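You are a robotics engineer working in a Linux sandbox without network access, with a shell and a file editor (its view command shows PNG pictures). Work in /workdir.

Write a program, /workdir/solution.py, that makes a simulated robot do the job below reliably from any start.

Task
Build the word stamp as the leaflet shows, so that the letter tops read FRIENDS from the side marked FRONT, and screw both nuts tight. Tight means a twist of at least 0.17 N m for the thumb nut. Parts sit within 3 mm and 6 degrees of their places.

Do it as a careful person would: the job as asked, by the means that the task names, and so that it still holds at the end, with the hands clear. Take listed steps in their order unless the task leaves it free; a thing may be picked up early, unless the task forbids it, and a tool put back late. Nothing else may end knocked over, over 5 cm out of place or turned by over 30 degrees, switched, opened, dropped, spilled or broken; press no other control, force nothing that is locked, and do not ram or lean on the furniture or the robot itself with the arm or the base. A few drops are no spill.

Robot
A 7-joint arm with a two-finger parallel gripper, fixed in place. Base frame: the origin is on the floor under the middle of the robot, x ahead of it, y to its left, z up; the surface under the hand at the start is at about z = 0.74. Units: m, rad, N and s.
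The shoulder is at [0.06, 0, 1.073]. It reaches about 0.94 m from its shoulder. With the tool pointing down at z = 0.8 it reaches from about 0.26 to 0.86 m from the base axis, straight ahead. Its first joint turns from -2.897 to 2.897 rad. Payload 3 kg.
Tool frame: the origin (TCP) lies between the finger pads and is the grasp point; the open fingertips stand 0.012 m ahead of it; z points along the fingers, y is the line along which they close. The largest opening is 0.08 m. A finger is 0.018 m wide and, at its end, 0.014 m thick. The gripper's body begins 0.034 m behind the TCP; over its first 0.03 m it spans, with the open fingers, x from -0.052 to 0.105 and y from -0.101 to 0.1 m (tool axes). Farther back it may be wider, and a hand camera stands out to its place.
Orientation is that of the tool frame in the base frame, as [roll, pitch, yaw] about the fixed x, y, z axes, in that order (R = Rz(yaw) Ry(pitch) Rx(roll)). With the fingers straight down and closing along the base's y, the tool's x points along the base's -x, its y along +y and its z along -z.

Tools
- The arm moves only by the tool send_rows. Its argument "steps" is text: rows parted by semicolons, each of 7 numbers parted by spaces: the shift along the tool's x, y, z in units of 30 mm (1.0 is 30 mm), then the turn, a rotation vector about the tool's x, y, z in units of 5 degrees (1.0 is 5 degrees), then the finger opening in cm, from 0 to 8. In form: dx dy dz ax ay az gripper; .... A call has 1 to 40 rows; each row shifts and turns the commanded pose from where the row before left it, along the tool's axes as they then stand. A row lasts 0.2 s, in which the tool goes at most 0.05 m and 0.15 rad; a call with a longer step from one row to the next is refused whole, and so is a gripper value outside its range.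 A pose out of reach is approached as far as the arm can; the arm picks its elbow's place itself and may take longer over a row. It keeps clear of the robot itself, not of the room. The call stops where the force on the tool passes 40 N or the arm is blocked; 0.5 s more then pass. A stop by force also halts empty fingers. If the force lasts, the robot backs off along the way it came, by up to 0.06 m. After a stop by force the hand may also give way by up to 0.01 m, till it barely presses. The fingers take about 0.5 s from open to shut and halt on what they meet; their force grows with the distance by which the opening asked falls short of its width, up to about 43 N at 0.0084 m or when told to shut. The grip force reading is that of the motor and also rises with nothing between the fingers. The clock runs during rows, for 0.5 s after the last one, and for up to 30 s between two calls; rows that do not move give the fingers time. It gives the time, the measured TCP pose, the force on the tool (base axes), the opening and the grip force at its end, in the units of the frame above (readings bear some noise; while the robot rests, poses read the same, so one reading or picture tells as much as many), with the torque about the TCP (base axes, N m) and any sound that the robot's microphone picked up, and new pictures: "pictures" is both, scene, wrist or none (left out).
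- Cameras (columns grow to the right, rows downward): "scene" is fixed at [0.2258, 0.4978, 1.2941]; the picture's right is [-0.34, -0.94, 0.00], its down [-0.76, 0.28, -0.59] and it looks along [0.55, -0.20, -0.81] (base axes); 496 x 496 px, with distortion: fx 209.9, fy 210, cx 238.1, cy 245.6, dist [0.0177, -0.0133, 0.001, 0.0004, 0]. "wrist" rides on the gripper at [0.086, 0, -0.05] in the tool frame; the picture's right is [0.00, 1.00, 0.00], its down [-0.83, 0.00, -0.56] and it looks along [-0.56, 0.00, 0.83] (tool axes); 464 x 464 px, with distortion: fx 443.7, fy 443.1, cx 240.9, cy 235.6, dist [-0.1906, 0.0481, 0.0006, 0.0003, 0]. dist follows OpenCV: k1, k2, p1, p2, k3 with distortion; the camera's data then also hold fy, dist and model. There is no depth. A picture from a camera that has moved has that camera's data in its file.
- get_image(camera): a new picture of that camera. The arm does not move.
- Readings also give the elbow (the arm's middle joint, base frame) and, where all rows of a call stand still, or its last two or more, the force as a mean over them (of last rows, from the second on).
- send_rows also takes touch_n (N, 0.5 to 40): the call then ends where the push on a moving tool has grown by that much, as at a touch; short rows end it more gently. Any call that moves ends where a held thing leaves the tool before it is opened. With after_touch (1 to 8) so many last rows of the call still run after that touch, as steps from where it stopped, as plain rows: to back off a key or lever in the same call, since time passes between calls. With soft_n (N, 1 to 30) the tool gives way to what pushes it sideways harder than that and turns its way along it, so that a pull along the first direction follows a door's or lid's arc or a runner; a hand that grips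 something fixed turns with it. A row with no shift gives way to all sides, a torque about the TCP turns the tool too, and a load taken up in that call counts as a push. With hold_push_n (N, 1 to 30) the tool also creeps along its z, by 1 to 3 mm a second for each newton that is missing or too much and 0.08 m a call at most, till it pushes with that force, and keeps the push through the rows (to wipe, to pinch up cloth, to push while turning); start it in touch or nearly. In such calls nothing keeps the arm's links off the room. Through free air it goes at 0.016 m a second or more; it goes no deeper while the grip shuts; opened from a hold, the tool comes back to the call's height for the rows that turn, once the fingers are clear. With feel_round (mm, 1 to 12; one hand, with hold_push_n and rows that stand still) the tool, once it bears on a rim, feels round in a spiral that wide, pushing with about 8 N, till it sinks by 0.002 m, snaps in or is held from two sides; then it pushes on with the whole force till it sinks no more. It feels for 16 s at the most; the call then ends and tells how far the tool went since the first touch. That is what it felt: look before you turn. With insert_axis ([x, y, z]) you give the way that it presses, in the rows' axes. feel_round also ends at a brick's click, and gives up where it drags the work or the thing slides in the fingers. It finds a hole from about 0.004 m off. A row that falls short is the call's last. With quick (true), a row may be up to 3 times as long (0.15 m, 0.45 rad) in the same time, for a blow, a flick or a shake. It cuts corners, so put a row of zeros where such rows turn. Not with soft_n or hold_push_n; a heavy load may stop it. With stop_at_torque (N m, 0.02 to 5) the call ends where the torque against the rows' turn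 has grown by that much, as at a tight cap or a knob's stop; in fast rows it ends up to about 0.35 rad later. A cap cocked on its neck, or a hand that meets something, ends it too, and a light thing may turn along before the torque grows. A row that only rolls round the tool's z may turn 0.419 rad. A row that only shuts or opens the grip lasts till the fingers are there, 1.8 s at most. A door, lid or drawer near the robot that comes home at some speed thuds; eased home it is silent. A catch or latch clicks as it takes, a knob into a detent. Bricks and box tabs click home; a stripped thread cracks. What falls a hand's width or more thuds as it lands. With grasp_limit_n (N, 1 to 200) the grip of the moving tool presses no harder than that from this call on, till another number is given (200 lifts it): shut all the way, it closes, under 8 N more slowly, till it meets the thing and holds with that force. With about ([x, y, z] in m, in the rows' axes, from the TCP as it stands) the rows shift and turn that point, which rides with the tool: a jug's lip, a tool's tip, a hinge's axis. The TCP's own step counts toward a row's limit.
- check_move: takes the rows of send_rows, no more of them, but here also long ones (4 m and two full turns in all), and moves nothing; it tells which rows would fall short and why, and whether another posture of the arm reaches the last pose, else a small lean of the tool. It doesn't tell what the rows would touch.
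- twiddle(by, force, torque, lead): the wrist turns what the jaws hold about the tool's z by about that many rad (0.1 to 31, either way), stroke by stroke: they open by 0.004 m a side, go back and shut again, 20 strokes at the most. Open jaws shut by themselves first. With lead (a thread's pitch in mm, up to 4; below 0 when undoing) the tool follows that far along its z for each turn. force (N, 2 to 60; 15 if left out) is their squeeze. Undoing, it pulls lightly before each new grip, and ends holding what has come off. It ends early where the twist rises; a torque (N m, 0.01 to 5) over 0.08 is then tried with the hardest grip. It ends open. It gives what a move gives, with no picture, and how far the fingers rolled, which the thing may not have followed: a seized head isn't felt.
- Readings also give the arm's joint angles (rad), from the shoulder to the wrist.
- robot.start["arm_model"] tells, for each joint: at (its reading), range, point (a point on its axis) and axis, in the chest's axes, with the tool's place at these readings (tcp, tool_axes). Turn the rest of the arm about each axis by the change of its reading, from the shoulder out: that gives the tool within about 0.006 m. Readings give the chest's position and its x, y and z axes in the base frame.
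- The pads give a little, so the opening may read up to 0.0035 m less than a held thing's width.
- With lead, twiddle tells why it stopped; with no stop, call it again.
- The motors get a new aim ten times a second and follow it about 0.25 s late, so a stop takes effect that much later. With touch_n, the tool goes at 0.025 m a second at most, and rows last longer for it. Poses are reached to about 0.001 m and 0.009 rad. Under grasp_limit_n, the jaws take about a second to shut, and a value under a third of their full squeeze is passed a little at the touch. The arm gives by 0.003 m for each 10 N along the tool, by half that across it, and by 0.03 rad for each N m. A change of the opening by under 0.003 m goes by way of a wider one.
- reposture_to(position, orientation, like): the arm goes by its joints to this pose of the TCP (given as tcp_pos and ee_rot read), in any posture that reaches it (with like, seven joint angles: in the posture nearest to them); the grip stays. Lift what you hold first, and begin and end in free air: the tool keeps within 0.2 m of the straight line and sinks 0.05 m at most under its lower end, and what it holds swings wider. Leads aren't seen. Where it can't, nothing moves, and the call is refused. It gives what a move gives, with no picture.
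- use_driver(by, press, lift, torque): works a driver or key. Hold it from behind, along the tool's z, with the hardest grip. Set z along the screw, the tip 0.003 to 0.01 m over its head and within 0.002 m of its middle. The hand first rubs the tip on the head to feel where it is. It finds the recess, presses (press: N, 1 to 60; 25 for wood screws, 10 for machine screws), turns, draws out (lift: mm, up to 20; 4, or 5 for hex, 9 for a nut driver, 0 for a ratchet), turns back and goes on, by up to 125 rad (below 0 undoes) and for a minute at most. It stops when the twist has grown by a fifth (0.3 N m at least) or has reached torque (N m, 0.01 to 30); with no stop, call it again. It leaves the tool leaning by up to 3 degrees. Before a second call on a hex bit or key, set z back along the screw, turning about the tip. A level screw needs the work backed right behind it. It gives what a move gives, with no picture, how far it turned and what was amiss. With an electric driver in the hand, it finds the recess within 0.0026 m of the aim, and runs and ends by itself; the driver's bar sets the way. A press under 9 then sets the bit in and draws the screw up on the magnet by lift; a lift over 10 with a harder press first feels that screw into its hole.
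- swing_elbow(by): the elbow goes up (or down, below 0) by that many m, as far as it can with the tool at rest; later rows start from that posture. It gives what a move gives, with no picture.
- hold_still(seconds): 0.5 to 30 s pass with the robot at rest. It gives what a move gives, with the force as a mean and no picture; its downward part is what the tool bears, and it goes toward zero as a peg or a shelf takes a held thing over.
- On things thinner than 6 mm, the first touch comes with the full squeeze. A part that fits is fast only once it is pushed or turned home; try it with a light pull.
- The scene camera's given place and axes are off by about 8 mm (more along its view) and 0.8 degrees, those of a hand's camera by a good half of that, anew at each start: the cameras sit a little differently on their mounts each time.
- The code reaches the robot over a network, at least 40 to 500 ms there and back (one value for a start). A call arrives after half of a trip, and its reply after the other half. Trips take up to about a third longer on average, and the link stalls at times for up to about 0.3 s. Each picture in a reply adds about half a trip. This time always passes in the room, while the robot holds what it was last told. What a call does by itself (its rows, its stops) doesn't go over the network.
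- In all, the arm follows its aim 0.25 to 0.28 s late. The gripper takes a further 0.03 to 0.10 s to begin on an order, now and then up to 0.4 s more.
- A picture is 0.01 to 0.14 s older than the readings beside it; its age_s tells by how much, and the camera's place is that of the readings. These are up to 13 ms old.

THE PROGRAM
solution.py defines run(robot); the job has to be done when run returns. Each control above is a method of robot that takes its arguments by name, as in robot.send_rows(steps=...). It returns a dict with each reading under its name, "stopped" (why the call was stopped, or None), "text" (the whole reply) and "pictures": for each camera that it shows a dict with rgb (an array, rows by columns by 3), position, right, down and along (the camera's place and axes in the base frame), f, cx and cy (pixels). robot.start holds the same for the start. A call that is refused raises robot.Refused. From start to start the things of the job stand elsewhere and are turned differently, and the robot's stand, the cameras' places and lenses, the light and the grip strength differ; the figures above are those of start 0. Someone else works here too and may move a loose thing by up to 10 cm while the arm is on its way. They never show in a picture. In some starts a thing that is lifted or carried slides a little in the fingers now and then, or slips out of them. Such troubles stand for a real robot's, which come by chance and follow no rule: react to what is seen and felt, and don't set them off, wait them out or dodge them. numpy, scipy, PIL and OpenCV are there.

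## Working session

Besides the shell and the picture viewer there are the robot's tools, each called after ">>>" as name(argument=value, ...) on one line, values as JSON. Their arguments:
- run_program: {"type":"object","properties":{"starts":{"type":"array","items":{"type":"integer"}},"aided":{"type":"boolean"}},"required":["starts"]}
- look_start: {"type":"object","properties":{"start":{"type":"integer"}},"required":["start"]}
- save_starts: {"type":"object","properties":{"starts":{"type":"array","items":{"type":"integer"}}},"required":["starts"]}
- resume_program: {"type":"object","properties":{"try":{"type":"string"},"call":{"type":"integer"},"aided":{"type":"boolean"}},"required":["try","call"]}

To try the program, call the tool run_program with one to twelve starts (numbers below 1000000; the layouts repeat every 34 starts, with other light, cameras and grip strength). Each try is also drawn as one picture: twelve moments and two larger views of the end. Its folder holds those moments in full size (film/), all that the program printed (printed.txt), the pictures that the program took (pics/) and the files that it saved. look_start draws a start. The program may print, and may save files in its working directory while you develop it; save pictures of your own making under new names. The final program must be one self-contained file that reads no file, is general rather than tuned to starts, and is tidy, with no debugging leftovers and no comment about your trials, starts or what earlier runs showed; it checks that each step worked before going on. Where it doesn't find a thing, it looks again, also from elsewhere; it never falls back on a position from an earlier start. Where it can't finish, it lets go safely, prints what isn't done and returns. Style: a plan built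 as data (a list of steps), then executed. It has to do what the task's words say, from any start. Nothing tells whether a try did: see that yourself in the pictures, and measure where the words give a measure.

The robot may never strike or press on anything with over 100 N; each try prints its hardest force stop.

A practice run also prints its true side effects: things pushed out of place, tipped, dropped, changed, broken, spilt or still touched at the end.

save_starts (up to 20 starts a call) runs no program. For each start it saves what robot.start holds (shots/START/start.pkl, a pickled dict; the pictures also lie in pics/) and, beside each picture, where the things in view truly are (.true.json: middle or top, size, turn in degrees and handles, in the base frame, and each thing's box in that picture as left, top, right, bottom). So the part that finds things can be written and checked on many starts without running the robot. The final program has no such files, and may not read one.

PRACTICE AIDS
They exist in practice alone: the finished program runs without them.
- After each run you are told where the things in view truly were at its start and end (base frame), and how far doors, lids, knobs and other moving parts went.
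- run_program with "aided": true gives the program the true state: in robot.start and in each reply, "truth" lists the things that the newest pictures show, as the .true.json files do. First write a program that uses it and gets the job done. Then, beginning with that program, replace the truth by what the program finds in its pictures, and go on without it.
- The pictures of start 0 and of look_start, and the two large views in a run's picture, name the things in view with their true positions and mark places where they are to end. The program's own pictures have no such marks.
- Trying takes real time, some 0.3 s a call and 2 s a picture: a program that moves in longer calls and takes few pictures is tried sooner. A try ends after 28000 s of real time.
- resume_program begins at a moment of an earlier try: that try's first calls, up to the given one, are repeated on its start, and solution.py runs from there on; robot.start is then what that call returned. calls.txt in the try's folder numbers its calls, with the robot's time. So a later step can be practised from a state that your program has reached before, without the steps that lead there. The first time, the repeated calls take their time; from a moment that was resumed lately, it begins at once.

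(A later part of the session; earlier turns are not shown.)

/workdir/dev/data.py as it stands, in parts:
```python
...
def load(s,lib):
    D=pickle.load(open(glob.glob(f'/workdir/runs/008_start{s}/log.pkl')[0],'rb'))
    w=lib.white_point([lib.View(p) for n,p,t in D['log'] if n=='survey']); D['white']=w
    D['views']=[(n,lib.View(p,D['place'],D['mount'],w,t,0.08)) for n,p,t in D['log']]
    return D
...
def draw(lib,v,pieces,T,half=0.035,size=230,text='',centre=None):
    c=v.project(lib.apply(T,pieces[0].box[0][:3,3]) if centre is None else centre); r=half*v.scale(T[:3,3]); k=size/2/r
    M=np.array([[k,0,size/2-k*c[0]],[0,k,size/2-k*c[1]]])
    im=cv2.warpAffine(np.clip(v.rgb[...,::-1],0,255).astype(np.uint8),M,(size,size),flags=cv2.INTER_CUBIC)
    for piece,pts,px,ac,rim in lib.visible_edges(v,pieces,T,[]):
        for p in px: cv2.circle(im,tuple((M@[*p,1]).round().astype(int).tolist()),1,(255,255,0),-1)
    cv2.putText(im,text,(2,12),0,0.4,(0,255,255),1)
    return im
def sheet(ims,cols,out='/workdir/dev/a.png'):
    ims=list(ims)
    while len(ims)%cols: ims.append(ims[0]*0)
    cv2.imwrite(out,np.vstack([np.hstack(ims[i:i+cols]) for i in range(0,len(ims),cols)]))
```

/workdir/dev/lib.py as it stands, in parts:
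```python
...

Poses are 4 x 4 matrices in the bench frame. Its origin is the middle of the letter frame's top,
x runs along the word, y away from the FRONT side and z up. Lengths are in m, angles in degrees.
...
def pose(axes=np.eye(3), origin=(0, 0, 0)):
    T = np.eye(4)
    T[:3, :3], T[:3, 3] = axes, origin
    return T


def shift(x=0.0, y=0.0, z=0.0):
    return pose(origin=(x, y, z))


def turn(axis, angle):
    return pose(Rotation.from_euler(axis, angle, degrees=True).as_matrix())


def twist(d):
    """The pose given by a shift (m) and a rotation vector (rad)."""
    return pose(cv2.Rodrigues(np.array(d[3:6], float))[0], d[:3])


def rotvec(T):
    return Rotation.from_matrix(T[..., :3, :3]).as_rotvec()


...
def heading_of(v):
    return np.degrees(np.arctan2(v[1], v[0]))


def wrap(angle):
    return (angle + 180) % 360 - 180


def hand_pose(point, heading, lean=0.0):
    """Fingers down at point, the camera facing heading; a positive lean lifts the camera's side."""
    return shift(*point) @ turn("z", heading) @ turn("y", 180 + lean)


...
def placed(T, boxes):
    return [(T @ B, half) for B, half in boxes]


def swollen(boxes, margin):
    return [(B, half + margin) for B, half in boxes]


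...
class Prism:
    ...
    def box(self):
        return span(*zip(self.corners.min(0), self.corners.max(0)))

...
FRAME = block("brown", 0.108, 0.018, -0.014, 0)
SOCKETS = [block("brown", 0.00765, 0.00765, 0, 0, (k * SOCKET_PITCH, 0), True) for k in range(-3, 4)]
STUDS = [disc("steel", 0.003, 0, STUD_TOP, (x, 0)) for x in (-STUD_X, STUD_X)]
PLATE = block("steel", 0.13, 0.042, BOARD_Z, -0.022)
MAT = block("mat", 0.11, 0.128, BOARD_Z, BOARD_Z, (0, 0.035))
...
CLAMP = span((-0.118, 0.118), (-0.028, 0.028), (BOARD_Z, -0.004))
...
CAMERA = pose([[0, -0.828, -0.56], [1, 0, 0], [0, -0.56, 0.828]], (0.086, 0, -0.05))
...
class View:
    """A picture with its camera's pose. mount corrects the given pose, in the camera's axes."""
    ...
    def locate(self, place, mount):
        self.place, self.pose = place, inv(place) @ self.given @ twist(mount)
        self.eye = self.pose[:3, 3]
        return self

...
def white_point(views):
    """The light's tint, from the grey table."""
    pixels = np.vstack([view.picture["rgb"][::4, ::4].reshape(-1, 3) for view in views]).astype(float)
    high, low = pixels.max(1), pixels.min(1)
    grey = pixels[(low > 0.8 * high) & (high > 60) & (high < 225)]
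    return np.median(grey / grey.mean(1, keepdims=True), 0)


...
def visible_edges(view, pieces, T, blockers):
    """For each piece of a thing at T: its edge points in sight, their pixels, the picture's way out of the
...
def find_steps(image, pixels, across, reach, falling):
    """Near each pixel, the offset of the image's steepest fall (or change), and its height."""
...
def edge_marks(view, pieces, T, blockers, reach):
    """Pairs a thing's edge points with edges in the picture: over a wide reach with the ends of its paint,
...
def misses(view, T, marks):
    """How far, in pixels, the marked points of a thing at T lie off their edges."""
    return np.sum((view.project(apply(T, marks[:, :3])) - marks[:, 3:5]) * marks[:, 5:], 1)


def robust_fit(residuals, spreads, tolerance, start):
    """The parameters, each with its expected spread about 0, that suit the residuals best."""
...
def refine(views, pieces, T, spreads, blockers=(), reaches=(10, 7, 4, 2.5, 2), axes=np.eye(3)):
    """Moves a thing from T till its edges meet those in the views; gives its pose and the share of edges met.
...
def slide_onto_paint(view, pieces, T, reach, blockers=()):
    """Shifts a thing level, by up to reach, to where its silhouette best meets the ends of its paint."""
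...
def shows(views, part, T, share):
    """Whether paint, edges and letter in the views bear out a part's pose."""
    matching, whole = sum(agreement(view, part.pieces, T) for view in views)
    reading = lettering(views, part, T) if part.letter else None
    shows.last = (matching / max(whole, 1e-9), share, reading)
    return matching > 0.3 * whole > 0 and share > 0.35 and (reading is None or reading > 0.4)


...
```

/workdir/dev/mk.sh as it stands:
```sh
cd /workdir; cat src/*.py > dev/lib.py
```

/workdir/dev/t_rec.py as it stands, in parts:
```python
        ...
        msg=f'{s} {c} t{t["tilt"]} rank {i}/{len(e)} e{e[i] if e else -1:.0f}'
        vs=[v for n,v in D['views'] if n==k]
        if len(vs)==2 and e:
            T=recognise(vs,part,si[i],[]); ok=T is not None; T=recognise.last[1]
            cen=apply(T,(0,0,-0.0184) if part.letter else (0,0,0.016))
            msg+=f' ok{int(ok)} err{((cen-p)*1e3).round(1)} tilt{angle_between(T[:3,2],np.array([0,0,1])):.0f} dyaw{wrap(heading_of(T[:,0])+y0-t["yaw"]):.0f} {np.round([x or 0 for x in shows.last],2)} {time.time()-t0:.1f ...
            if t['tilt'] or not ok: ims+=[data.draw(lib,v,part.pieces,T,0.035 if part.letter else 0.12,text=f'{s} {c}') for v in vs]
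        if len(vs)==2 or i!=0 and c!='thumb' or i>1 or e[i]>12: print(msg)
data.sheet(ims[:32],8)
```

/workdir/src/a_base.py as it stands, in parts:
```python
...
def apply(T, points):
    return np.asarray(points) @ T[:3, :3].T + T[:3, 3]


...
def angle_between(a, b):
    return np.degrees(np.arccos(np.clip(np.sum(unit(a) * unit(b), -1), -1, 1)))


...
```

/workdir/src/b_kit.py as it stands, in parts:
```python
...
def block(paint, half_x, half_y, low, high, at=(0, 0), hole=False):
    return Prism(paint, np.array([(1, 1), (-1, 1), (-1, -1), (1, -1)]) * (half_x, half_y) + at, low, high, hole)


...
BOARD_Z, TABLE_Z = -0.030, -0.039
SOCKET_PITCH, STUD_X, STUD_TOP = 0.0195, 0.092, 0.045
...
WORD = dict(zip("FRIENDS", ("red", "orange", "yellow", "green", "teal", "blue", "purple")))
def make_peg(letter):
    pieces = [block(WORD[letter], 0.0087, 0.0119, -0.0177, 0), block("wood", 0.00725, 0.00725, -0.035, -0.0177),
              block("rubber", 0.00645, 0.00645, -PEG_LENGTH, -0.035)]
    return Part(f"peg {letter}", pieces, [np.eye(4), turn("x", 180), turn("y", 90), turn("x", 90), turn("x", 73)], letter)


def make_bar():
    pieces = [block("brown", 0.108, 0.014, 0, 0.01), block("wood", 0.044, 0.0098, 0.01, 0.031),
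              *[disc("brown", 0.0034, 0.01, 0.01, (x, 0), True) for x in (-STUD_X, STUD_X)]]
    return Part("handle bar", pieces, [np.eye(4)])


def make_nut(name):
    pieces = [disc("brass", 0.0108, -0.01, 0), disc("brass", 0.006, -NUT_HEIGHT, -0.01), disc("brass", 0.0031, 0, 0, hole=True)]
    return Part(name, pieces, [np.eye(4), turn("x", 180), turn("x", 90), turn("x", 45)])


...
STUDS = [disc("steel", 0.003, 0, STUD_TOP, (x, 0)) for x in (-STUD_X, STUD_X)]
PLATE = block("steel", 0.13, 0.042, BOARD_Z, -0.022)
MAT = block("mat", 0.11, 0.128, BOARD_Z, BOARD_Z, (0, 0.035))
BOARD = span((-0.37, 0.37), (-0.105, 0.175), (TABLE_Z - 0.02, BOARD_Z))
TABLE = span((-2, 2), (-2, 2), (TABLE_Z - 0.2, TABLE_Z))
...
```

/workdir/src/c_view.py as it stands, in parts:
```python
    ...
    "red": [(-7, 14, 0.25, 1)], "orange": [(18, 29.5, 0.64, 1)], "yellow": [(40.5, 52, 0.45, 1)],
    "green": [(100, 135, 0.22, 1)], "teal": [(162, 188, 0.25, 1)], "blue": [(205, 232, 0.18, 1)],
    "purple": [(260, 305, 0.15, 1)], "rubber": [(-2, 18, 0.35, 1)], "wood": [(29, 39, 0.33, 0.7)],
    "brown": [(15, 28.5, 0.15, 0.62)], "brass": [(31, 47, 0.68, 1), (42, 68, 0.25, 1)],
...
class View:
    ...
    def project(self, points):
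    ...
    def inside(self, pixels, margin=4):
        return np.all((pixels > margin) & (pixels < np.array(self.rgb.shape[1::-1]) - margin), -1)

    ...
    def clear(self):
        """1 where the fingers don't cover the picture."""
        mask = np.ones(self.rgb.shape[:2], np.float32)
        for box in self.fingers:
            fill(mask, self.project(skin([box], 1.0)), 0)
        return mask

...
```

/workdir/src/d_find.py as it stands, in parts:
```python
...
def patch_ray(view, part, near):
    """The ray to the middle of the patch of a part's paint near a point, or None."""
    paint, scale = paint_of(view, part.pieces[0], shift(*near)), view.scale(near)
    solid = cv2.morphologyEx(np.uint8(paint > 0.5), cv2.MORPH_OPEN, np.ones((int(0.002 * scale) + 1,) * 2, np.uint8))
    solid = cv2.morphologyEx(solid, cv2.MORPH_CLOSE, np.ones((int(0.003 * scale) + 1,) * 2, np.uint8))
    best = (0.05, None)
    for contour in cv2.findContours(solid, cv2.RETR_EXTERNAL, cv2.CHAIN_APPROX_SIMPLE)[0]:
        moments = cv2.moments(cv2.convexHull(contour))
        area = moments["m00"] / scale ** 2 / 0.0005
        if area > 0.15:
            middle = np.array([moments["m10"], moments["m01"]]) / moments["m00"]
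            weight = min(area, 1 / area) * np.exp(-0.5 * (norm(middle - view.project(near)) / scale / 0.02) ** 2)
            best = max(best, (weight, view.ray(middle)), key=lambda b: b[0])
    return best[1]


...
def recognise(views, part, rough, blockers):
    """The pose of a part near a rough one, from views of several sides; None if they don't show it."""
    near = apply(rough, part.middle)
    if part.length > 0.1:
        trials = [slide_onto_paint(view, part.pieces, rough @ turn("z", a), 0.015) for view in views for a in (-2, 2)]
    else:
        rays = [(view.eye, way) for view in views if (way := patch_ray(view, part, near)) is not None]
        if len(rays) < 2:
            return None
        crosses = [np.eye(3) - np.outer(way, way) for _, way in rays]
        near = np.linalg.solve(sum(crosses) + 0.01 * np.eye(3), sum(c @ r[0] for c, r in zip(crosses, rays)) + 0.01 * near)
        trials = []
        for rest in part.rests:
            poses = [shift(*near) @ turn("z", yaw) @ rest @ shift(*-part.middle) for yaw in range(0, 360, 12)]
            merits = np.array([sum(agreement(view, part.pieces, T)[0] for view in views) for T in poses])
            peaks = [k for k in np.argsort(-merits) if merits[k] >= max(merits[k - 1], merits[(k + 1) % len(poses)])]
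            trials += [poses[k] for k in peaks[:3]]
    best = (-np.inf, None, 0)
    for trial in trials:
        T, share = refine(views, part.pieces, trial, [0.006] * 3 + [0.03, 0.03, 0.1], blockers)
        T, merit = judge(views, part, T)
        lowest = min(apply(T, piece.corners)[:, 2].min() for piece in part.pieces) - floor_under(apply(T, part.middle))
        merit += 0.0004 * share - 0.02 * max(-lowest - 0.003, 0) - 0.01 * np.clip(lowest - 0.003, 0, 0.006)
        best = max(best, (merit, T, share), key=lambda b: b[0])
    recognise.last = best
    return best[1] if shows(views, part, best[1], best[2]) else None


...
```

View /workdir/dev/a.png

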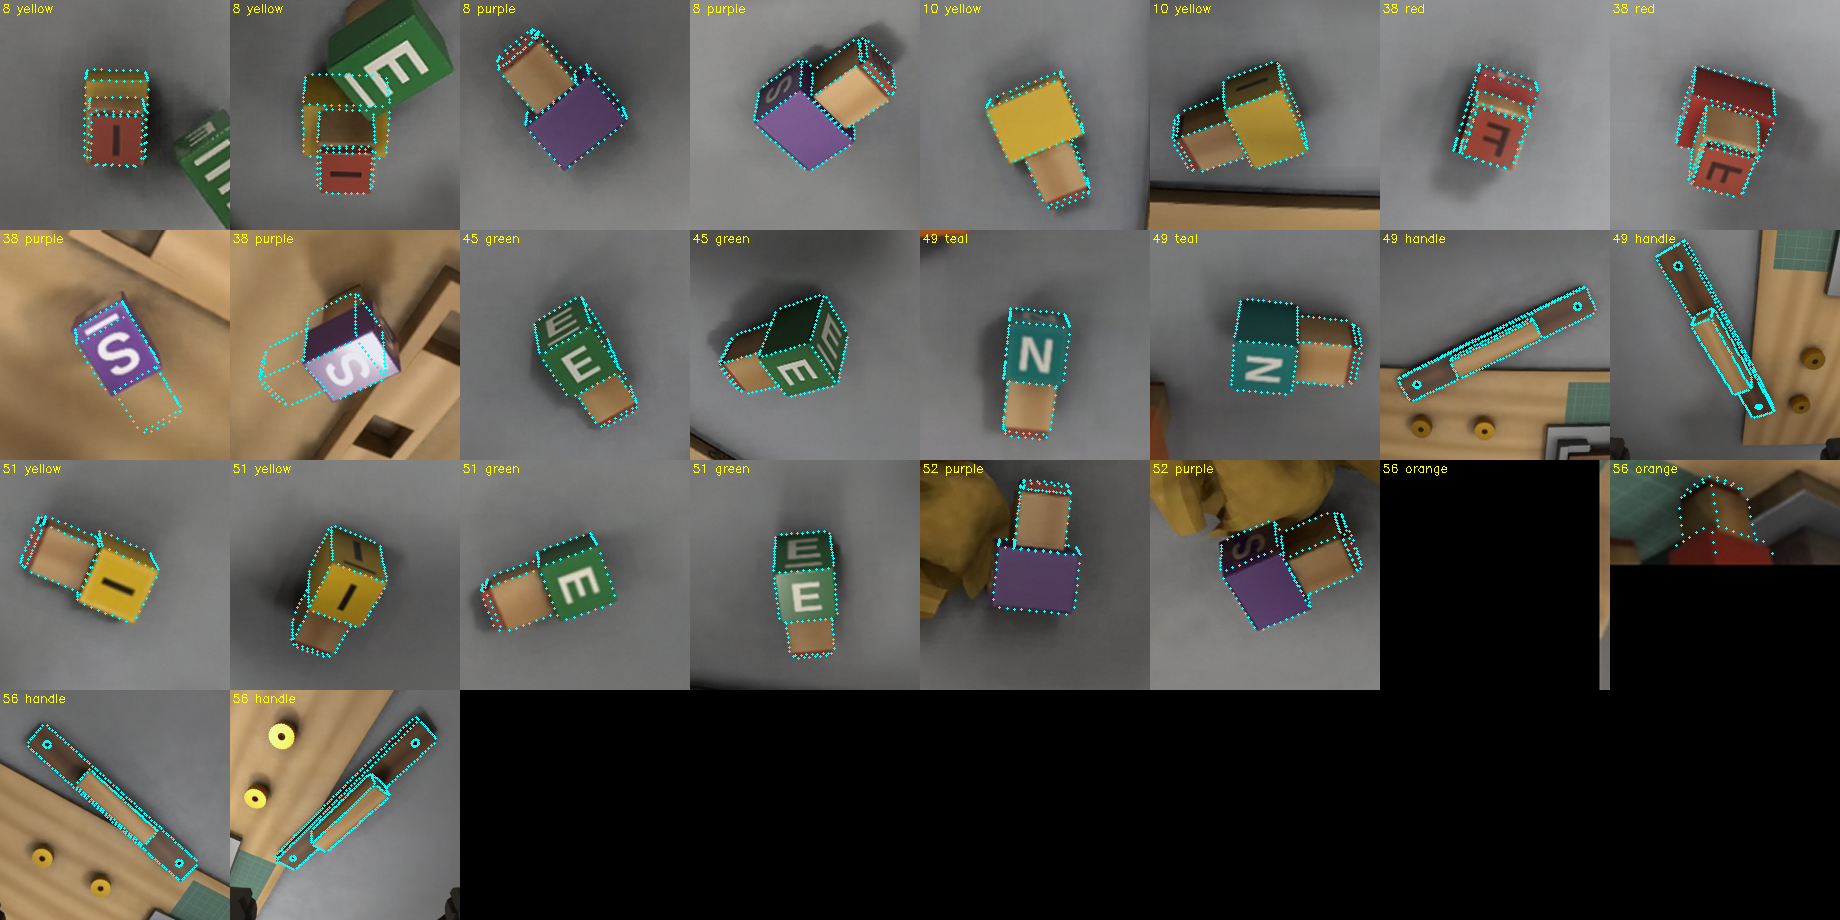

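```bash
cd /workdir; python - <<'E'
s=open('src/c_view.py').read()
s=s.replace('"purple": [(260, 305, 0.15, 1)]','"purple": [(258, 332, 0.11, 1)]').replace('"blue": [(205, 232, 0.18, 1)]','"blue": [(200, 234, 0.14, 1)]').replace('"green": [(100, 135, 0.22, 1)]','"green": [(88, 135, 0.2, 1)]')
open('src/c_view.py','w').write(s)
s=open('src/d_find.py').read()
s=s.replace('''    solid = cv2.morphologyEx(np.uint8(paint > 0.5), cv2.MORPH_OPEN, np.ones((int(0.002 * scale) + 1,) * 2, np.uint8))
    solid = cv2.morphologyEx(solid, cv2.MORPH_CLOSE, np.ones((int(0.003 * scale) + 1,) * 2, np.uint8))
''','''    solid = cv2.morphologyEx(np.uint8(paint > 0.5), cv2.MORPH_OPEN, np.ones((3, 3), np.uint8))
    bridge = 2 * int((0.008 if part.letter else 0.001) * scale) + 1
    solid = cv2.morphologyEx(solid, cv2.MORPH_CLOSE, np.ones((bridge, bridge), np.uint8))
''')
s=s.replace("    near = apply(rough, part.middle)\n","    near = apply(rough, part.middle)\n    recognise.last = (0, rough, 0)\n")
open('src/d_find.py','w').write(s)
s=open('dev/t_rec.py').read()
s=s.replace("if t['tilt'] or not ok: ims+=","if not ok or (s,c) in ((56,'orange'),(38,'purple')): ims+=").replace("if len(vs)==2 or i!=0 and c!='thumb' or i>1 or e[i]>12: print(msg)","if len(vs)==2 and (not ok or abs(cen-p).max()>0.0012 or abs(t['tilt']-angle_between(T[:3,2],np.array([0,0,1])))>2.5) or i!=0 and c!='thumb' or i>2: print(msg)")
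s=s.replace("        vs=[v for n,v in D['views'] if n==k]\n","""        vs=[v for n,v in D['views'] if n==k]
        if c=='thumb':
            vs=sorted([v for n,v in D['views'] if v.inside(v.project(p),40) and v.clear[tuple(v.project(p).astype(int)[::-1])]],key=lambda v:norm(v.eye-p))
            vs=[vs[0],next(v for v in vs[1:] if angle_between(v.eye-p,vs[0].eye-p)>15)]
""").replace("(0,0,-0.0184) if part.letter else (0,0,0.016)","(0,0,-0.0184) if part.letter else (0,0,0.016) if c=='handle' else (0,0,-0.0075)").replace("0.035 if part.letter else 0.12","0.12 if c=='handle' else 0.03").replace("if not ok or (s,c)","if not ok or c=='thumb' and s in(8,10,38,45,52) or (s,c)")
open('dev/t_rec.py','w').write(s)
E
sh dev/mk.sh; python dev/t_rec.py
```

```text
38 red t180 rank 1/4 e7 ok1 err[0.3 0.1 0.1] tilt179 dyaw1 [0.75 0.82 0.  ] 2.5s
45 yellow t0 rank 2/4 e4 ok1 err[ 0.1  0.3 -0.8] tilt0 dyaw-1 [0.83 0.92 0.9 ] 2.4s
45 thumb t0 rank 1/4 e5 ok1 err[ 0.2  0.  -0.8] tilt4 dyaw109 [0.91 0.81 0.  ] 1.3s
51 green t90 rank 1/2 e8 ok1 err[ 0.3  0.1 -0.7] tilt90 dyaw0 [0.72 0.82 0.86] 2.3s
52 yellow t0 rank 2/4 e5 ok1 err[-0.2  0.1 -0.6] tilt0 dyaw1 [0.83 0.93 0.91] 2.4s
52 purple t83 rank 0/2 e13 ok1 err[-0.4 -1.  -2.2] tilt85 dyaw33 [0.68 0.64 0.  ] 2.3s
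56 red t0 rank 0/4 e7 ok1 err[ 0.8  1.2 -0.9] tilt0 dyaw1 [0.86 0.77 0.88] 2.6s
```

View /workdir/dev/a.png

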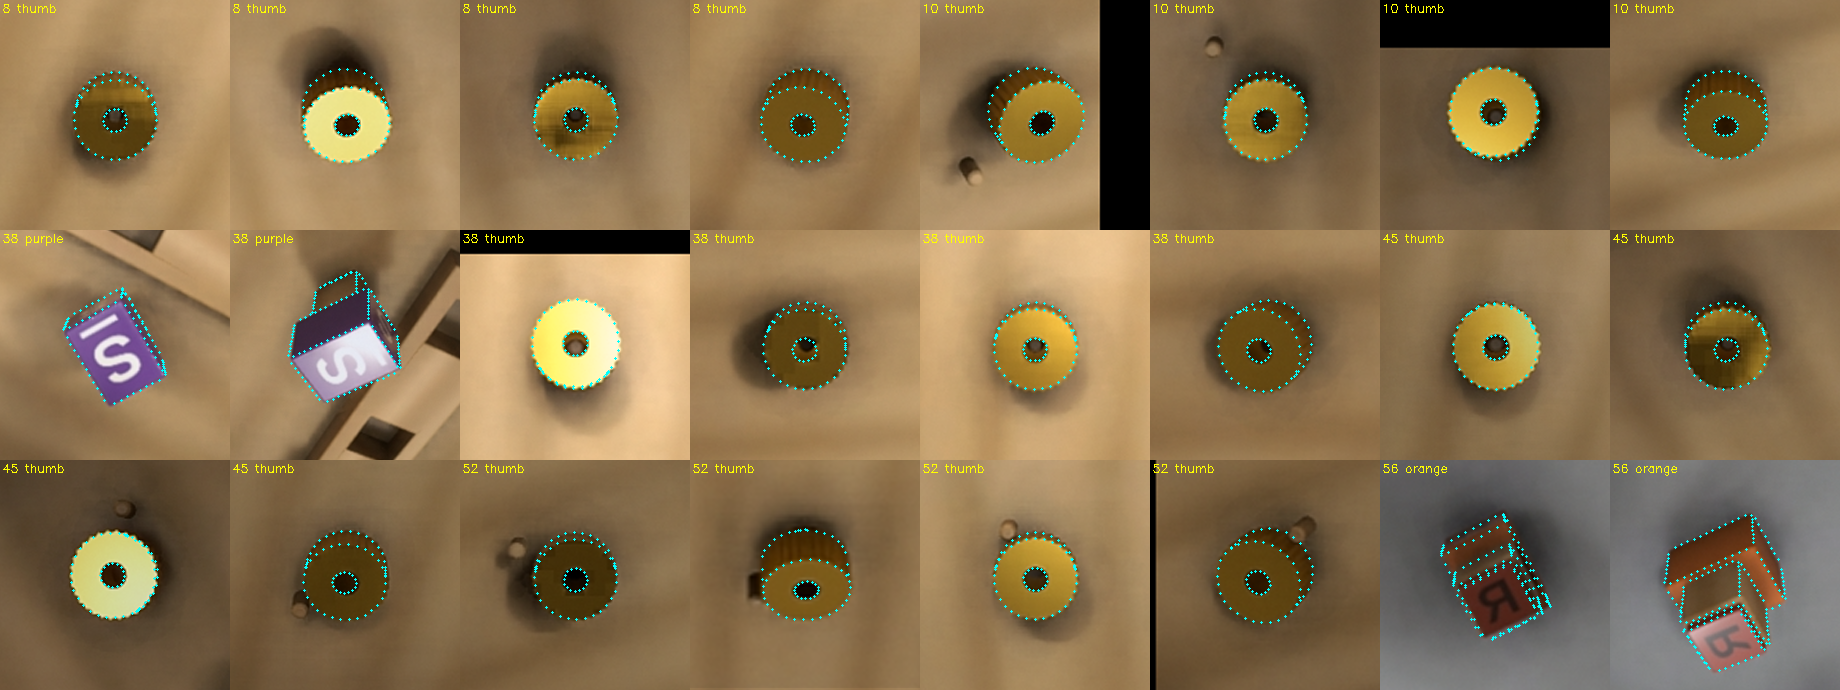

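```bash
cd /workdir; cat > dev/t_geo3.py <<'E'
import sys,time; sys.path.insert(0,'/workdir/dev')
import lib,data
from lib import *
from scipy.optimize import least_squares
M={}
P=[FRAME,*SOCKETS,PLATE,MAT,*STUDS]
for s in data.STARTS:
    D=data.load(s,lib)
    vs=[v for n,v in D['views'] if n=='cal'][1:]
    T,sh=refine(vs,[FRAME,*SOCKETS],np.eye(4),[.003]*3+[0,0,.01],[CLAMP],(4,2.5,2))
    print(s,(T[:3,3]*1e3).round(2),round(sh,2))
    for v in vs+[v for n,v in D['views'] if n not in('cal','survey')]:
        for piece,pts,px,ac,rim in visible_edges(v,P,T,[CLAMP]):
            if piece.hole: continue
            o,h=find_steps(v.rgb,px,ac,5,False)
            for p,a,b,hh in zip(pts,px+o[:,None]*ac,ac,h):
                if hh<15: continue
                if len(piece.outline)>4: key=('stud',)
                else:
                    c=piece.box[0][:3,3]; e=np.isclose(abs(p-c),piece.box[1])
                    if piece.low==piece.high: e[2]=True
                    if not e[2]: continue
                    ax=0 if e[0] else 1
                    key=(piece.paint,'xy'[ax],round(p[ax],4),round(p[2],4))
                    J=[np.dot(v.project(apply(T,p+d))-v.project(apply(T,p)),b)*10 for d in np.eye(3)*1e-4]
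                    M.setdefault(key,[]).append((J[ax],J[2],np.dot(a-v.project(apply(T,p)),b)))
for k in sorted(M):
    m=np.array(M[k]); r=least_squares(lambda x:m[:,:2]@x-m[:,2],[0,0],loss='cauchy',f_scale=0.4)
    print(k,len(m),'d mm',r.x.round(2),'mad',np.median(abs(r.fun)).round(2))
E
python dev/t_geo3.py
```

```text
8 [-0.03  0.08  0.14] 0.86
10 [ 0.07 -0.01  0.07] 0.84
38 [0.01 0.09 0.09] 0.86
45 [-0.04  0.07  0.19] 0.87
49 [-0.05  0.04  0.18] 0.89
51 [0.01 0.03 0.17] 0.92
52 [-0.01  0.1   0.16] 0.87
56 [-0.09  0.08  0.2 ] 0.89
('brown', 'x', np.float64(-0.108), np.float64(0.0)) 319 d mm [-0.01  0.01] mad 0.34
('brown', 'x', np.float64(0.108), np.float64(0.0)) 345 d mm [0.1  0.06] mad 0.38
('brown', 'y', np.float64(-0.018), np.float64(0.0)) 2231 d mm [-0.01 -0.01] mad 0.42
('brown', 'y', np.float64(0.018), np.float64(0.0)) 2294 d mm [ 0.2  -0.34] mad 0.38
('mat', 'x', np.float64(-0.11), np.float64(-0.03)) 1114 d mm [-0.03  0.1 ] mad 0.32
('mat', 'x', np.float64(0.11), np.float64(-0.03)) 1118 d mm [-0.    0.03] mad 0.28
('mat', 'y', np.float64(-0.093), np.float64(-0.03)) 2101 d mm [0.13 0.01] mad 0.31
('mat', 'y', np.float64(0.163), np.float64(-0.03)) 1687 d mm [-0.14  0.26] mad 0.34
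('steel', 'x', np.float64(-0.13), np.float64(-0.03)) 173 d mm [ 1.27 -1.53] mad 0.86
('steel', 'x', np.float64(-0.13), np.float64(-0.022)) 679 d mm [ 0.03 -0.48] mad 0.5
('steel', 'x', np.float64(0.13), np.float64(-0.03)) 235 d mm [-1.7  -1.41] mad 1.49
('steel', 'x', np.float64(0.13), np.float64(-0.022)) 728 d mm [-0.29 -0.5 ] mad 0.39
('steel', 'y', np.float64(-0.042), np.float64(-0.03)) 1631 d mm [ 0.85 -1.12] mad 0.6
('steel', 'y', np.float64(-0.042), np.float64(-0.022)) 2302 d mm [ 0.41 -0.67] mad 0.29
('steel', 'y', np.float64(0.042), np.float64(-0.03)) 346 d mm [-0.58 -0.62] mad 0.31
('steel', 'y', np.float64(0.042), np.float64(-0.022)) 1921 d mm [-0.44 -0.5 ] mad 0.35
```

```bash
cd /workdir; python - <<'E'
s=open('src/b_kit.py').read()
s=s.replace('''PLATE = block("steel", 0.13, 0.042, BOARD_Z, -0.022)
MAT = block("mat", 0.11, 0.128, BOARD_Z, BOARD_Z, (0, 0.035))
''','''PLATE = block("steel", 0.1298, 0.0416, BOARD_Z, -0.0226)
MAT = block("mat", 0.11, 0.128, BOARD_Z, BOARD_Z, (0, 0.035))
LANDMARKS = [FRAME, *SOCKETS, *STUDS, PLATE, MAT]
''')
open('src/b_kit.py','w').write(s)
E
sh dev/mk.sh
cat > dev/t_hand.py <<'E'
import sys,time,pickle; sys.path.insert(0,'/workdir/dev')
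import lib,data
from lib import *
L={v:k for k,v in WORD.items()}; ims=[]
for s in (0,21,33):
    D=pickle.load(open(f'runs/009_start{s}/log.pkl','rb')); P=inv(D['place']); y0=heading_of(D['place'][:,0])
    w=white_point([View(l[1]) for l in D['log']]); seated=[]
    for n,p,tool,gap,tr in D['log']:
        c,tag=n.split()
        part=make_peg(L[c]) if c in L else make_bar() if c=='bar' else make_nut('n')
        if tag=='after' and c!='nut': seated+=placed(shift((list(L).index(c)-3)*SOCKET_PITCH,0,0.018) if c in L else shift(z=0.018),part.shape)
        if tag not in('grip','hover','lifted'): continue
        v=View(p,D['place'],D['mount'],w,tool,gap); H=P@tool
        nm={'bar':'handle','nut':'thumb'}.get(c,c)
        t=min([t for t in tr if t['name'].startswith(nm+' ') and ('peg' in t['name'] or c not in L)],key=lambda t:norm(apply(P,t['centre'])-H[:3,3]))
        if tag=='grip':
            hd=heading_of(-H[:,0]); flip=abs(wrap(t['yaw']-y0-hd))>90
            G=inv(turn('z',180*flip)@hand_pose((0.003*(1-2*flip),0,-0.003),0)) if c in L else inv(hand_pose((0.028,0,0.025),0)) if c=='bar' else inv(hand_pose((0,0,0),0))
            if c in L: G=inv(hand_pose((0.003,0,-0.003),180*flip))
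        t0=time.time()
        T,sh=refine([v],part.pieces,H@G,[.003,.001,.003,.006,.05,.006],[],(16,10,5,2.5,2),H[:3,:3]); ok=shows([v],part,T,sh)
        g=inv(H)@T; d=g@inv(G)
        cen=apply(T,(0,0,-0.0184) if part.letter else (0,0,0.016) if c=='bar' else (0,0,-0.0075))
        msg=f"{s} {n:13} g{(g[:3,3]*1e3).round(1)} r{np.degrees(rotvec(d)).round(1)} err{((cen-apply(P,t['centre']))*1e3).round(1)} t{t['tilt']} {np.round([x or 0 for x in shows.last],2)}"
        if tag=='hover':
            bl=[CLAMP]+swollen(seated+placed(T,part.shape),0.001)
            F=slide_onto_paint(v,LANDMARKS,np.eye(4),0.01,bl)
            F,sh=refine([v],LANDMARKS,F,[.003,.003,.001,0,0,.01],bl,(7,4,2.5,2))
            f=[t for t in tr if t['name']=='letter frame'][0]
            msg+=f" | F{(F[:3,3]*1e3).round(1)} {heading_of(F[:,0]):.1f} true{(apply(P,f['centre'])*1e3-[0,0,15.5]).round(1)} {sh:.2f} {time.time()-t0:.1f}s"
            if s!=33: ims.append(data.draw(lib,v,part.pieces,T,0.06 if c=='bar' else 0.025,text=n,centre=apply(H,(0.04,0,0)) if c=='bar' else None))
        if tag!='grip' and (s!=33 or tag=='hover'): print(msg)
data.sheet(ims[:24],8)
E
python dev/t_hand.py
```

```text
0 red lifted    g[ 3.4 -0.1 -2.7] r[ 0.2 -0.3 -0. ] err[-0.8  0.3 -1. ] t0 [0.89 0.74 0.79]
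0 red hover     g[ 3.7 -0.1 -1. ] r[ 0.3 -1.1  0. ] err[-0.8 -0.2 -0.5] t0 [0.78 0.76 0.77] | F[0.7 0.6 0.1] -0.2 true[ 0.8  1.1 -0.1] 0.68 0.4s
0 orange lifted g[ 4.7 -0.7 -3.1] r[ 0.6 -3.  -0.4] err[ 0.4 -1.8 -1.1] t2 [0.77 0.76 0.77]
0 orange hover  g[ 5.4 -0.1 -2.1] r[0.9 1.9 0.2] err[-1.5 -0.7 -0.5] t1 [0.56 0.62 0.84] | F[-0.   0.4  0.3] -0.1 true[ 0.1  0.4 -0.1] 0.83 0.4s
0 yellow lifted g[3.2 0.7 4.6] r[-0.8  0.1  0.2] err[-1.3 -0.5 -0.6] t1 [0.9  0.84 0.84]
0 yellow hover  g[ 3.1 -2.2 -2.3] r[-0.2 -3.5  0. ] err[ 0.2 -3.   6.2] t1 [-0.15  0.19  0.44] | F[1.1 0.5 0.5] -0.0 true[ 1.5  0.4 -0.1] 0.62 0.4s
0 green lifted  g[ 2.4 -0.4 -2.8] r[0.4 1.2 0. ] err[ 0.2 -0.6 -0.9] t0 [0.84 0.84 0.81]
0 green hover   g[ 3.7 -0.3 -3.5] r[-0.   5.   0.1] err[-1.7 -0.1 -0.9] t0 [0.69 0.73 0.84] | F[-0.4 -0.3  0.9] -0.1 true[ 1.5  0.4 -0.1] 0.62 0.4s
0 teal lifted   g[ 3.1  1.1 -1.7] r[ 0.3 -0.2 -0.2] err[-1.1 -0.8 -0.9] t0 [0.87 0.88 0.87]
0 teal hover    g[ 4.3 -0.1 -2.4] r[ 0.3  4.8 -0.2] err[-1.9 -0.4 -0.4] t1 [0.55 0.77 0.84] | F[-0.  -0.7  0.7] -0.0 true[ 1.5 -1.  -0.1] 0.78 0.4s
0 purple lifted g[-3.4  1.6 -2.7] r[ 0.2 -1.7 -0.1] err[-2.  -1.  -1.4] t0 [0.92 0.78 0.79]
0 purple hover  g[-3.7  1.6 -2.9] r[ 0.3 -0.3  0.1] err[-1.1 -1.5 -1.6] t0 [0.75 0.67 0.86] | F[-0.3 -1.3  0.2] -0.5 true[ 1.5 -1.  -0.1] 0.55 0.5s
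0 bar lifted    g[26.9  1.3 26.9] r[ 0.1  0.1 -0.4] err[-1.7 -0.8 -1.6] t0 [0.84 0.75 0.  ]
0 bar hover     g[27.4  0.  27.4] r[ 0.1  0.1 -0.2] err[ 0.1 -0.  -2.5] t0 [0.91 0.75 0.  ] | F[ 1.  -0.7  0. ] -0.1 true[ 0.8 -0.3 -0.1] 0.99 0.3s
0 nut lifted    g[-2.4 -0.3 -2. ] r[-0.4  0.9  0. ] err[-4.1 -0.2  2. ] t1 [0.85 0.88 0.  ]
0 nut hover     g[-1.9 -0.3 -1.6] r[-0.5  0.7  0. ] err[-4.4 -0.5  1. ] t2 [0.85 0.84 0.  ] | F[ 0.5  6.1 -0.2] 0.7 true[ 0.8  6.8 -0.1] 0.72 0.3s
0 nut lifted    g[ 1.7 -0.8 -3.7] r[-0.5  0.6  0. ] err[-3.3 -0.4  0.9] t1 [0.87 0.82 0.  ]
0 nut hover     g[-0.1  1.4 -3.1] r[-0.5  0.3 -0. ] err[ 1.9 -1.7  1.1] t2 [0.91 0.77 0.  ] | F[ 0.2 -1.8  0.1] -0.1 true[ 0.1 -1.  -0.1] 0.92 0.3s
21 red lifted    g[ 2.9 -0.1 -6.9] r[ 0.2 -1.9 -0.4] err[-0.3 -0.3  2.9] t0 [0.95 0.83 0.72]
21 red hover     g[ 0.5 -0.3 -6.7] r[ 0.1  1.2 -0.3] err[ 1.7 -0.6  3.2] t0 [0.86 0.76 0.83] | F[0.8 0.8 0.5] 0.2 true[-0.5  0.4 -3.1] 0.80 0.3s
21 orange lifted g[ 3.6  0.2 -6.7] r[ 0.3 -3.   0. ] err[-0.6 -0.4  3.1] t0 [0.98 0.72 0.79]
21 orange hover  g[ 0.7 -0.8 -5.3] r[ 0.1  0.3 -0. ] err[ 2.8 -0.6  2.2] t0 [0.53 0.66 0.79] | F[0.4 0.1 0.6] 0.4 true[-1.3 -0.3 -3.1] 0.72 0.4s
21 yellow lifted g[-2.8  0.   2.7] r[ 0.1 -5.1 -0.1] err[ 0.6  7.1 -5.8] t0 [0.42 0.42 0.36]
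21 yellow hover  g[ 1.7 -0.2 -1.6] r[-0.4 -2.4 -0.1] err[ 1.6 -0.6 -3. ] t0 [-0.4   0.45  0.41] | F[-0.7 -0.3  1.8] 0.1 true[-1.3 -0.3 -3.1] 0.74 0.4s
21 green lifted  g[ 1.2 -0.7 -6.6] r[ 0.2  0.7 -0.4] err[1.4 0.1 2.6] t0 [0.82 0.78 0.82]
21 green hover   g[-4.6  0.6 -1.4] r[ 0.1  0.4 -0.2] err[ 7.9  0.3 -2.1] t0 [0.86 0.53 0.35] | F[-2.3 -0.4  1.6] 0.1 true[-1.3 -0.3 -3.1] 0.73 0.3s
21 teal lifted   g[ 2.4 -1.  -7.7] r[ 0.1  0.8 -0.3] err[1.7 0.1 3.7] t0 [0.9  0.81 0.86]
21 teal hover    g[ 1.5 -0.4 -4.3] r[ 0.  5. -0.] err[ 0.4 -0.8 -0. ] t0 [0.53 0.35 0.15] | F[-1.7 -0.7  1.8] 0.0 true[-0.6 -1.  -3.1] 0.85 0.3s
21 blue lifted   g[ 1.7 -0.9 -7.1] r[ 0.   0.6 -0.5] err[ 1.4 -0.5  3.1] t0 [0.89 0.9  0.78]
21 blue hover    g[ 3.2 -0.2 -8.1] r[ 0.1 -5.6 -0.3] err[ 1.8 -0.4  5.3] t0 [0.82 0.62 0.  ] | F[ 0.3 -0.2  0.5] -0.0 true[-0.5  0.4 -3.1] 0.82 0.4s
21 purple lifted g[ 1.7 -0.4 -6.8] r[ 0.3 -2.1 -0.4] err[1.8 0.2 3.7] t0 [0.95 0.79 0.77]
21 purple hover  g[ 2.4 -0.5 -7.8] r[ 0.1 -0.2 -0.3] err[0.3 0.  4.9] t0 [0.86 0.63 0.73] | F[-1.2 -1.   1.6] 0.1 true[ 0.2 -0.3 -3.1] 0.92 0.4s
21 bar lifted    g[27.3 -0.6 24.9] r[-0.5  1.7 -0. ] err[-1.4  0.2  0.8] t0 [0.79 0.52 0.  ]
21 bar hover     g[25.9 -1.5 25.6] r[ 0.9  2.5 -0.3] err[ 3.4 -1.3  0. ] t1 [0.94 0.73 0.  ] | F[ 0.  -0.4  0.4] 0.1 true[ 0.2  1.1 -3.1] 1.00 0.3s
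21 nut lifted    g[-3.4 -1.2  1.9] r[-0.2 -5.4 -0. ] err[ 4.7 -1.1 -3.1] t0 [0.65 0.32 0.  ]
21 nut hover     g[-1.  -0.4 -4.5] r[0.1 0.2 0. ] err[ 1.4 -0.   3.2] t0 [0.97 0.87 0.  ] | F[ 0.7 -1.4  0.6] 0.1 true[-1.3 -0.3 -3.1] 0.78 0.3s
21 nut lifted    g[-0.1  0.5  3.3] r[ 0.  -0.6 -0. ] err[ 0.2  0.5 -5. ] t0 [0.25 0.18 0.  ]
21 nut hover     g[ 1.  -0.  -4.4] r[ 0.1 -0.4  0. ] err[0.9 0.  3.3] t0 [0.85 0.77 0.  ] | F[0.6 0.7 0.2] 0.1 true[ 0.2 -0.3 -3.1] 0.73 0.4s
33 red hover     g[ 3.1  0.1 -4.8] r[ 0.3  1.7 -0.1] err[-1.3  0.   1.1] t0 [0.79 0.72 0.85] | F[0.  0.3 0.1] -0.1 true[ 0.9  0.5 -1. ] 0.85 0.3s
33 orange hover  g[ 0.2  0.  -2.8] r[ 0.2 13.5 -0. ] err[-2.5  0.3  0. ] t0 [0.39 0.59 0.34] | F[0.8 0.4 0.6] 0.0 true[ 0.9  0.5 -1. ] 0.80 0.3s
33 yellow hover  g[6.4 0.  0.4] r[  0.9 -15.2   0.6] err[ 2.2 -0.9  0.5] t1 [0.33 0.63 0.11] | F[-4.   3.6  0.2] -0.2 true[-2.1  3.5 -1. ] 0.87 0.4s
33 green hover   g[ 3.6  0.3 -2.1] r[-0.3 -6.4 -0.2] err[ 1.6  0.2 -1.4] t0 [0.84 0.62 0.41] | F[-4.4  3.6  0.3] -0.3 true[-3.1  3.5 -1. ] 0.83 0.4s
33 teal hover    g[ 3.7  0.1 -8.1] r[ 0.5  4.  -0.1] err[-1.1  0.1  9.5] t1 [0.07 0.37 0.05] | F[-3.6  3.9 -0. ] -0.3 true[-3.1  3.5 -1. ] 0.89 0.4s
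```

View /workdir/dev/a.png

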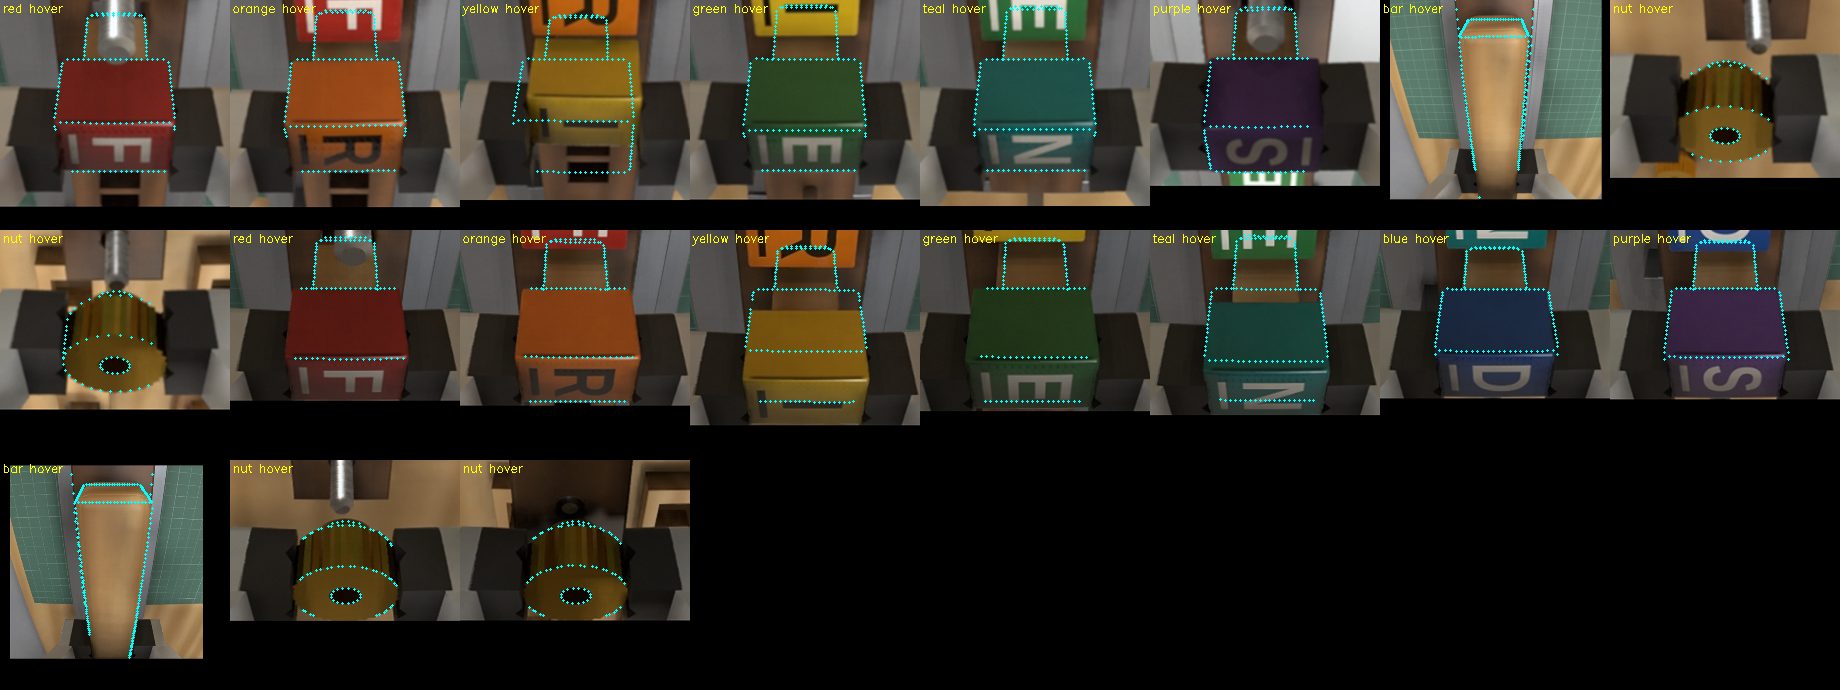

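```bash
cd /workdir; cat > dev/t_cam.py <<'E'
import sys,time,pickle; sys.path.insert(0,'/workdir/dev')
import lib,data
from lib import *
allc=[]
for s in data.STARTS:
    D=data.load(s,lib)
    C=[inv(v.hand)@v.given for n,v in D['views']]
    t=np.array([c[:3,3] for c in C]); r=np.degrees([rotvec(inv(CAMERA)@c) for c in C]); allc+=C
    M=pose(Rotation.from_matrix([c[:3,:3] for c in C]).mean().as_matrix(),t.mean(0))
    out=[]
    for mode in (0,1):
        vs=[v for n,v in D['views'] if np.mean(v.inside(v.project(FRAME.corners)))>=0.5 and norm(v.eye)<0.33]
        if mode:
            for v in vs: v.given=v.hand@M; v.locate(D['place'],D['mount'])
        marks=[edge_marks(v,LANDMARKS,refine([v],LANDMARKS,np.eye(4),[.003]*3+[.01]*3,[CLAMP],(5,2.5,2))[0],[CLAMP],2)[0] for v in vs]
        def res(d): return np.concatenate([misses(v.locate(D['place']@twist([*d[:3],0,0,d[3]]),D['mount']+d[4:]),np.eye(4),m) for v,m in zip(vs,marks)])
        d=np.zeros(10)
        for _ in range(2): d=robust_fit(res,[.02]*4+[.01]*6,0.5,d)
        out.append((round(float(np.median(abs(res(d)))),2),round(D['place'][2,3]+d[2],4))); res(d*0)
    print(s,(t.mean(0)*1e3).round(2),(t.std(0)*1e3).round(2),r.mean(0).round(2),r.std(0).round(2),len(vs),'given/tool',*out)
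t=np.array([c[:3,3] for c in allc]); print(t.mean(0)*1e3, Rotation.from_matrix([c[:3,:3] for c in allc]).mean().as_matrix().round(4))
E
python dev/t_cam.py
```

```text
8 [ 86.7   -1.2  -49.84] [2.02 4.51 0.69] [-0.17  0.05 -0.06] [0.07 0.13 0.4 ] 6 given/tool (0.33, np.float64(0.7783)) (1.07, np.float64(0.7763))
10 [ 82.81   1.34 -50.33] [15.85  4.11  2.75] [-0.09  0.14 -0.28] [0.05 0.42 0.94] 7 given/tool (0.37, np.float64(0.7798)) (1.21, np.float64(0.7613))
38 [ 86.34   1.1  -50.19] [2.7  5.76 0.84] [-0.15  0.05 -0.08] [0.06 0.14 0.38] 4 given/tool (0.22, np.float64(0.7788)) (0.87, np.float64(0.779))
45 [ 86.57  -0.48 -50.69] [3.17 3.14 1.88] [-0.18  0.02 -0.02] [0.1  0.11 0.24] 8 given/tool (0.33, np.float64(0.7792)) (0.68, np.float64(0.7741))
49 [ 83.84  -1.47 -51.08] [7.32 5.53 3.02] [-0.15  0.06 -0.09] [0.09 0.13 0.43] 4 given/tool (0.24, np.float64(0.7783)) (0.27, np.float64(0.7739))
51 [ 85.12  -1.13 -50.16] [7.46 3.49 2.76] [-0.12  0.04 -0.07] [0.06 0.12 0.37] 5 given/tool (0.25, np.float64(0.7776)) (0.66, np.float64(0.7887))
52 [ 87.29  -1.88 -49.02] [3.49 5.83 1.92] [-0.16  0.02 -0.04] [0.11 0.2  0.41] 7 given/tool (0.23, np.float64(0.779)) (0.85, np.float64(0.7777))
56 [ 86.64   0.99 -50.5 ] [2.29 2.59 0.96] [-0.11  0.07 -0.14] [0.12 0.13 0.26] 7 given/tool (0.33, np.float64(0.778)) (0.82, np.float64(0.779))
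[ 85.73441273  -0.34060214 -50.22898229] [[ 0.0019 -0.8269 -0.5623]
 [ 1.      0.0016  0.001 ]
 [ 0.0001 -0.5623  0.8269]]
```

```bash
cd /workdir; cat > dev/t_cam.py <<'E'
import sys,time,pickle; sys.path.insert(0,'/workdir/dev')
import lib,data
from lib import *
for s in (0,21,24,33):
    D=pickle.load(open(f'runs/009_start{s}/log.pkl','rb'))
    for tag in ('pre','hover','after',''):
        C=[inv(l[2])@View(l[1]).given for l in D['log'] if l[0].endswith(tag)]
        t=np.array([c[:3,3] for c in C]); r=np.degrees([rotvec(c@inv(CAMERA)) for c in C])
        print(s,tag,len(C),(t.mean(0)*1e3).round(2),(t.std(0)*1e3).round(2),r.mean(0).round(2),r.std(0).round(2))
d=pickle.load(open('shots/0/start.pkl','rb')); print(d.keys()); print({k:v for k,v in d['pictures']['wrist'].items() if k!='rgb'}); print(d['tcp_pos'],d['ee_rot'])
for s in range(0,34,4):
    d=pickle.load(open(f'shots/{s}/start.pkl','rb')); c=inv(pose(Rotation.from_euler('xyz',d['ee_rot']).as_matrix(),d['tcp_pos']))@View(d['pictures']['wrist']).given
    print((c[:3,3]*1e3).round(2),np.degrees(rotvec(c@inv(CAMERA))).round(2))
E
python dev/t_cam.py
```

```text
0 pre 9 [ 86.24  -0.08 -50.  ] [0.63 0.94 0.15] [ 0.04 -0.16  0.08] [0.03 0.03 0.03]
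0 hover 9 [ 86.6   -0.35 -49.98] [0.52 0.57 0.16] [-0.   -0.18  0.1 ] [0.04 0.03 0.03]
0 after 9 [ 86.61  -0.33 -50.27] [0.52 0.73 0.15] [-0.   -0.17  0.07] [0.03 0.04 0.03]
0  64 [ 86.49  -0.33 -50.06] [0.59 0.79 0.19] [ 0.   -0.16  0.08] [0.04 0.04 0.03]
21 pre 10 [ 86.    -0.33 -49.94] [0.61 0.49 0.19] [ 0.01 -0.14 -0.04] [0.05 0.04 0.04]
21 hover 10 [ 85.49  -0.13 -50.16] [0.57 0.16 0.23] [ 0.04 -0.12 -0.02] [0.05 0.03 0.04]
21 after 10 [ 85.56  -0.27 -50.34] [0.53 0.39 0.16] [ 0.02 -0.12 -0.03] [0.05 0.04 0.04]
21  74 [ 85.72  -0.16 -50.14] [0.67 0.42 0.21] [ 0.02 -0.13 -0.03] [0.06 0.04 0.04]
24 pre 4 [ 86.73   0.57 -49.89] [0.87 1.14 0.2 ] [ 0.03 -0.13 -0.03] [0.07 0.09 0.03]
24 hover 4 [ 86.13  -1.27 -49.87] [0.23 0.17 0.12] [-0.04 -0.23 -0.01] [0.01 0.03 0.05]
24 after 4 [ 86.08  -1.14 -49.91] [0.15 0.13 0.23] [-0.06 -0.26  0.  ] [0.06 0.03 0.04]
24  26 [ 86.34  -0.46 -49.96] [0.62 1.06 0.19] [-0.   -0.19 -0.01] [0.07 0.08 0.04]
33 pre 5 [ 86.91   0.47 -49.92] [0.33 0.53 0.09] [-0.01 -0.16  0.06] [0.04 0.04 0.04]
33 hover 5 [ 86.84  -0.45 -50.14] [0.26 0.03 0.15] [-0.02 -0.13  0.09] [0.05 0.03 0.05]
33 after 5 [ 86.82  -0.43 -50.28] [0.13 0.3  0.21] [-0.03 -0.11  0.05] [0.01 0.01 0.05]
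33  33 [ 86.78  -0.04 -50.13] [0.34 0.58 0.17] [-0.02 -0.14  0.06] [0.04 0.04 0.05]
dict_keys(['stopped', 'text', 'time_s', 'tcp_pos', 'ee_rot', 'wrist_force', 'moment', 'finger_gap', 'finger_force', 'joint angles', 'elbow', 'chest position', 'chest axes', 'pictures', 'arm_model'])
{'position': array([0.4515, 0.0709, 1.1223]), 'right': array([ 0.0014,  1.    , -0.0005]), 'down': array([ 0.8273, -0.0009,  0.5619]), 'along': array([ 0.5619, -0.0012, -0.8273]), 'f': 443.7, 'cx': 240.9, 'cy': 235.6, 'fy': 443.1, 'dist': array([-0.1906,  0.0481,  0.0006,  0.0003,  0.    ]), 'model': 'radial', 'age_s': 0.028}
[0.5388, 0.0711, 1.0722] [-3.141, 0.0, 3.141]
[ 87.3   -0.28 -50.1 ] [-0.01 -0.11  0.05]
[ 86.    -1.19 -49.7 ] [ 0.02 -0.22  0.02]
[ 85.9   -0.82 -50.1 ] [-0.06 -0.13  0.04]
[ 85.7   -0.62 -49.9 ] [ 0.06 -0.12  0.  ]
[ 86.7   -1.08 -49.9 ] [-0.02 -0.13  0.05]
[ 87.4    0.67 -50.2 ] [ 0.02 -0.17  0.12]
[ 87.6    0.12 -49.8 ] [ 0.06 -0.17  0.  ]
[ 86.1    0.77 -50.1 ] [-0.   -0.13 -0.02]
[ 87.    -0.48 -50.2 ] [-0.06 -0.17 -0.01]
```

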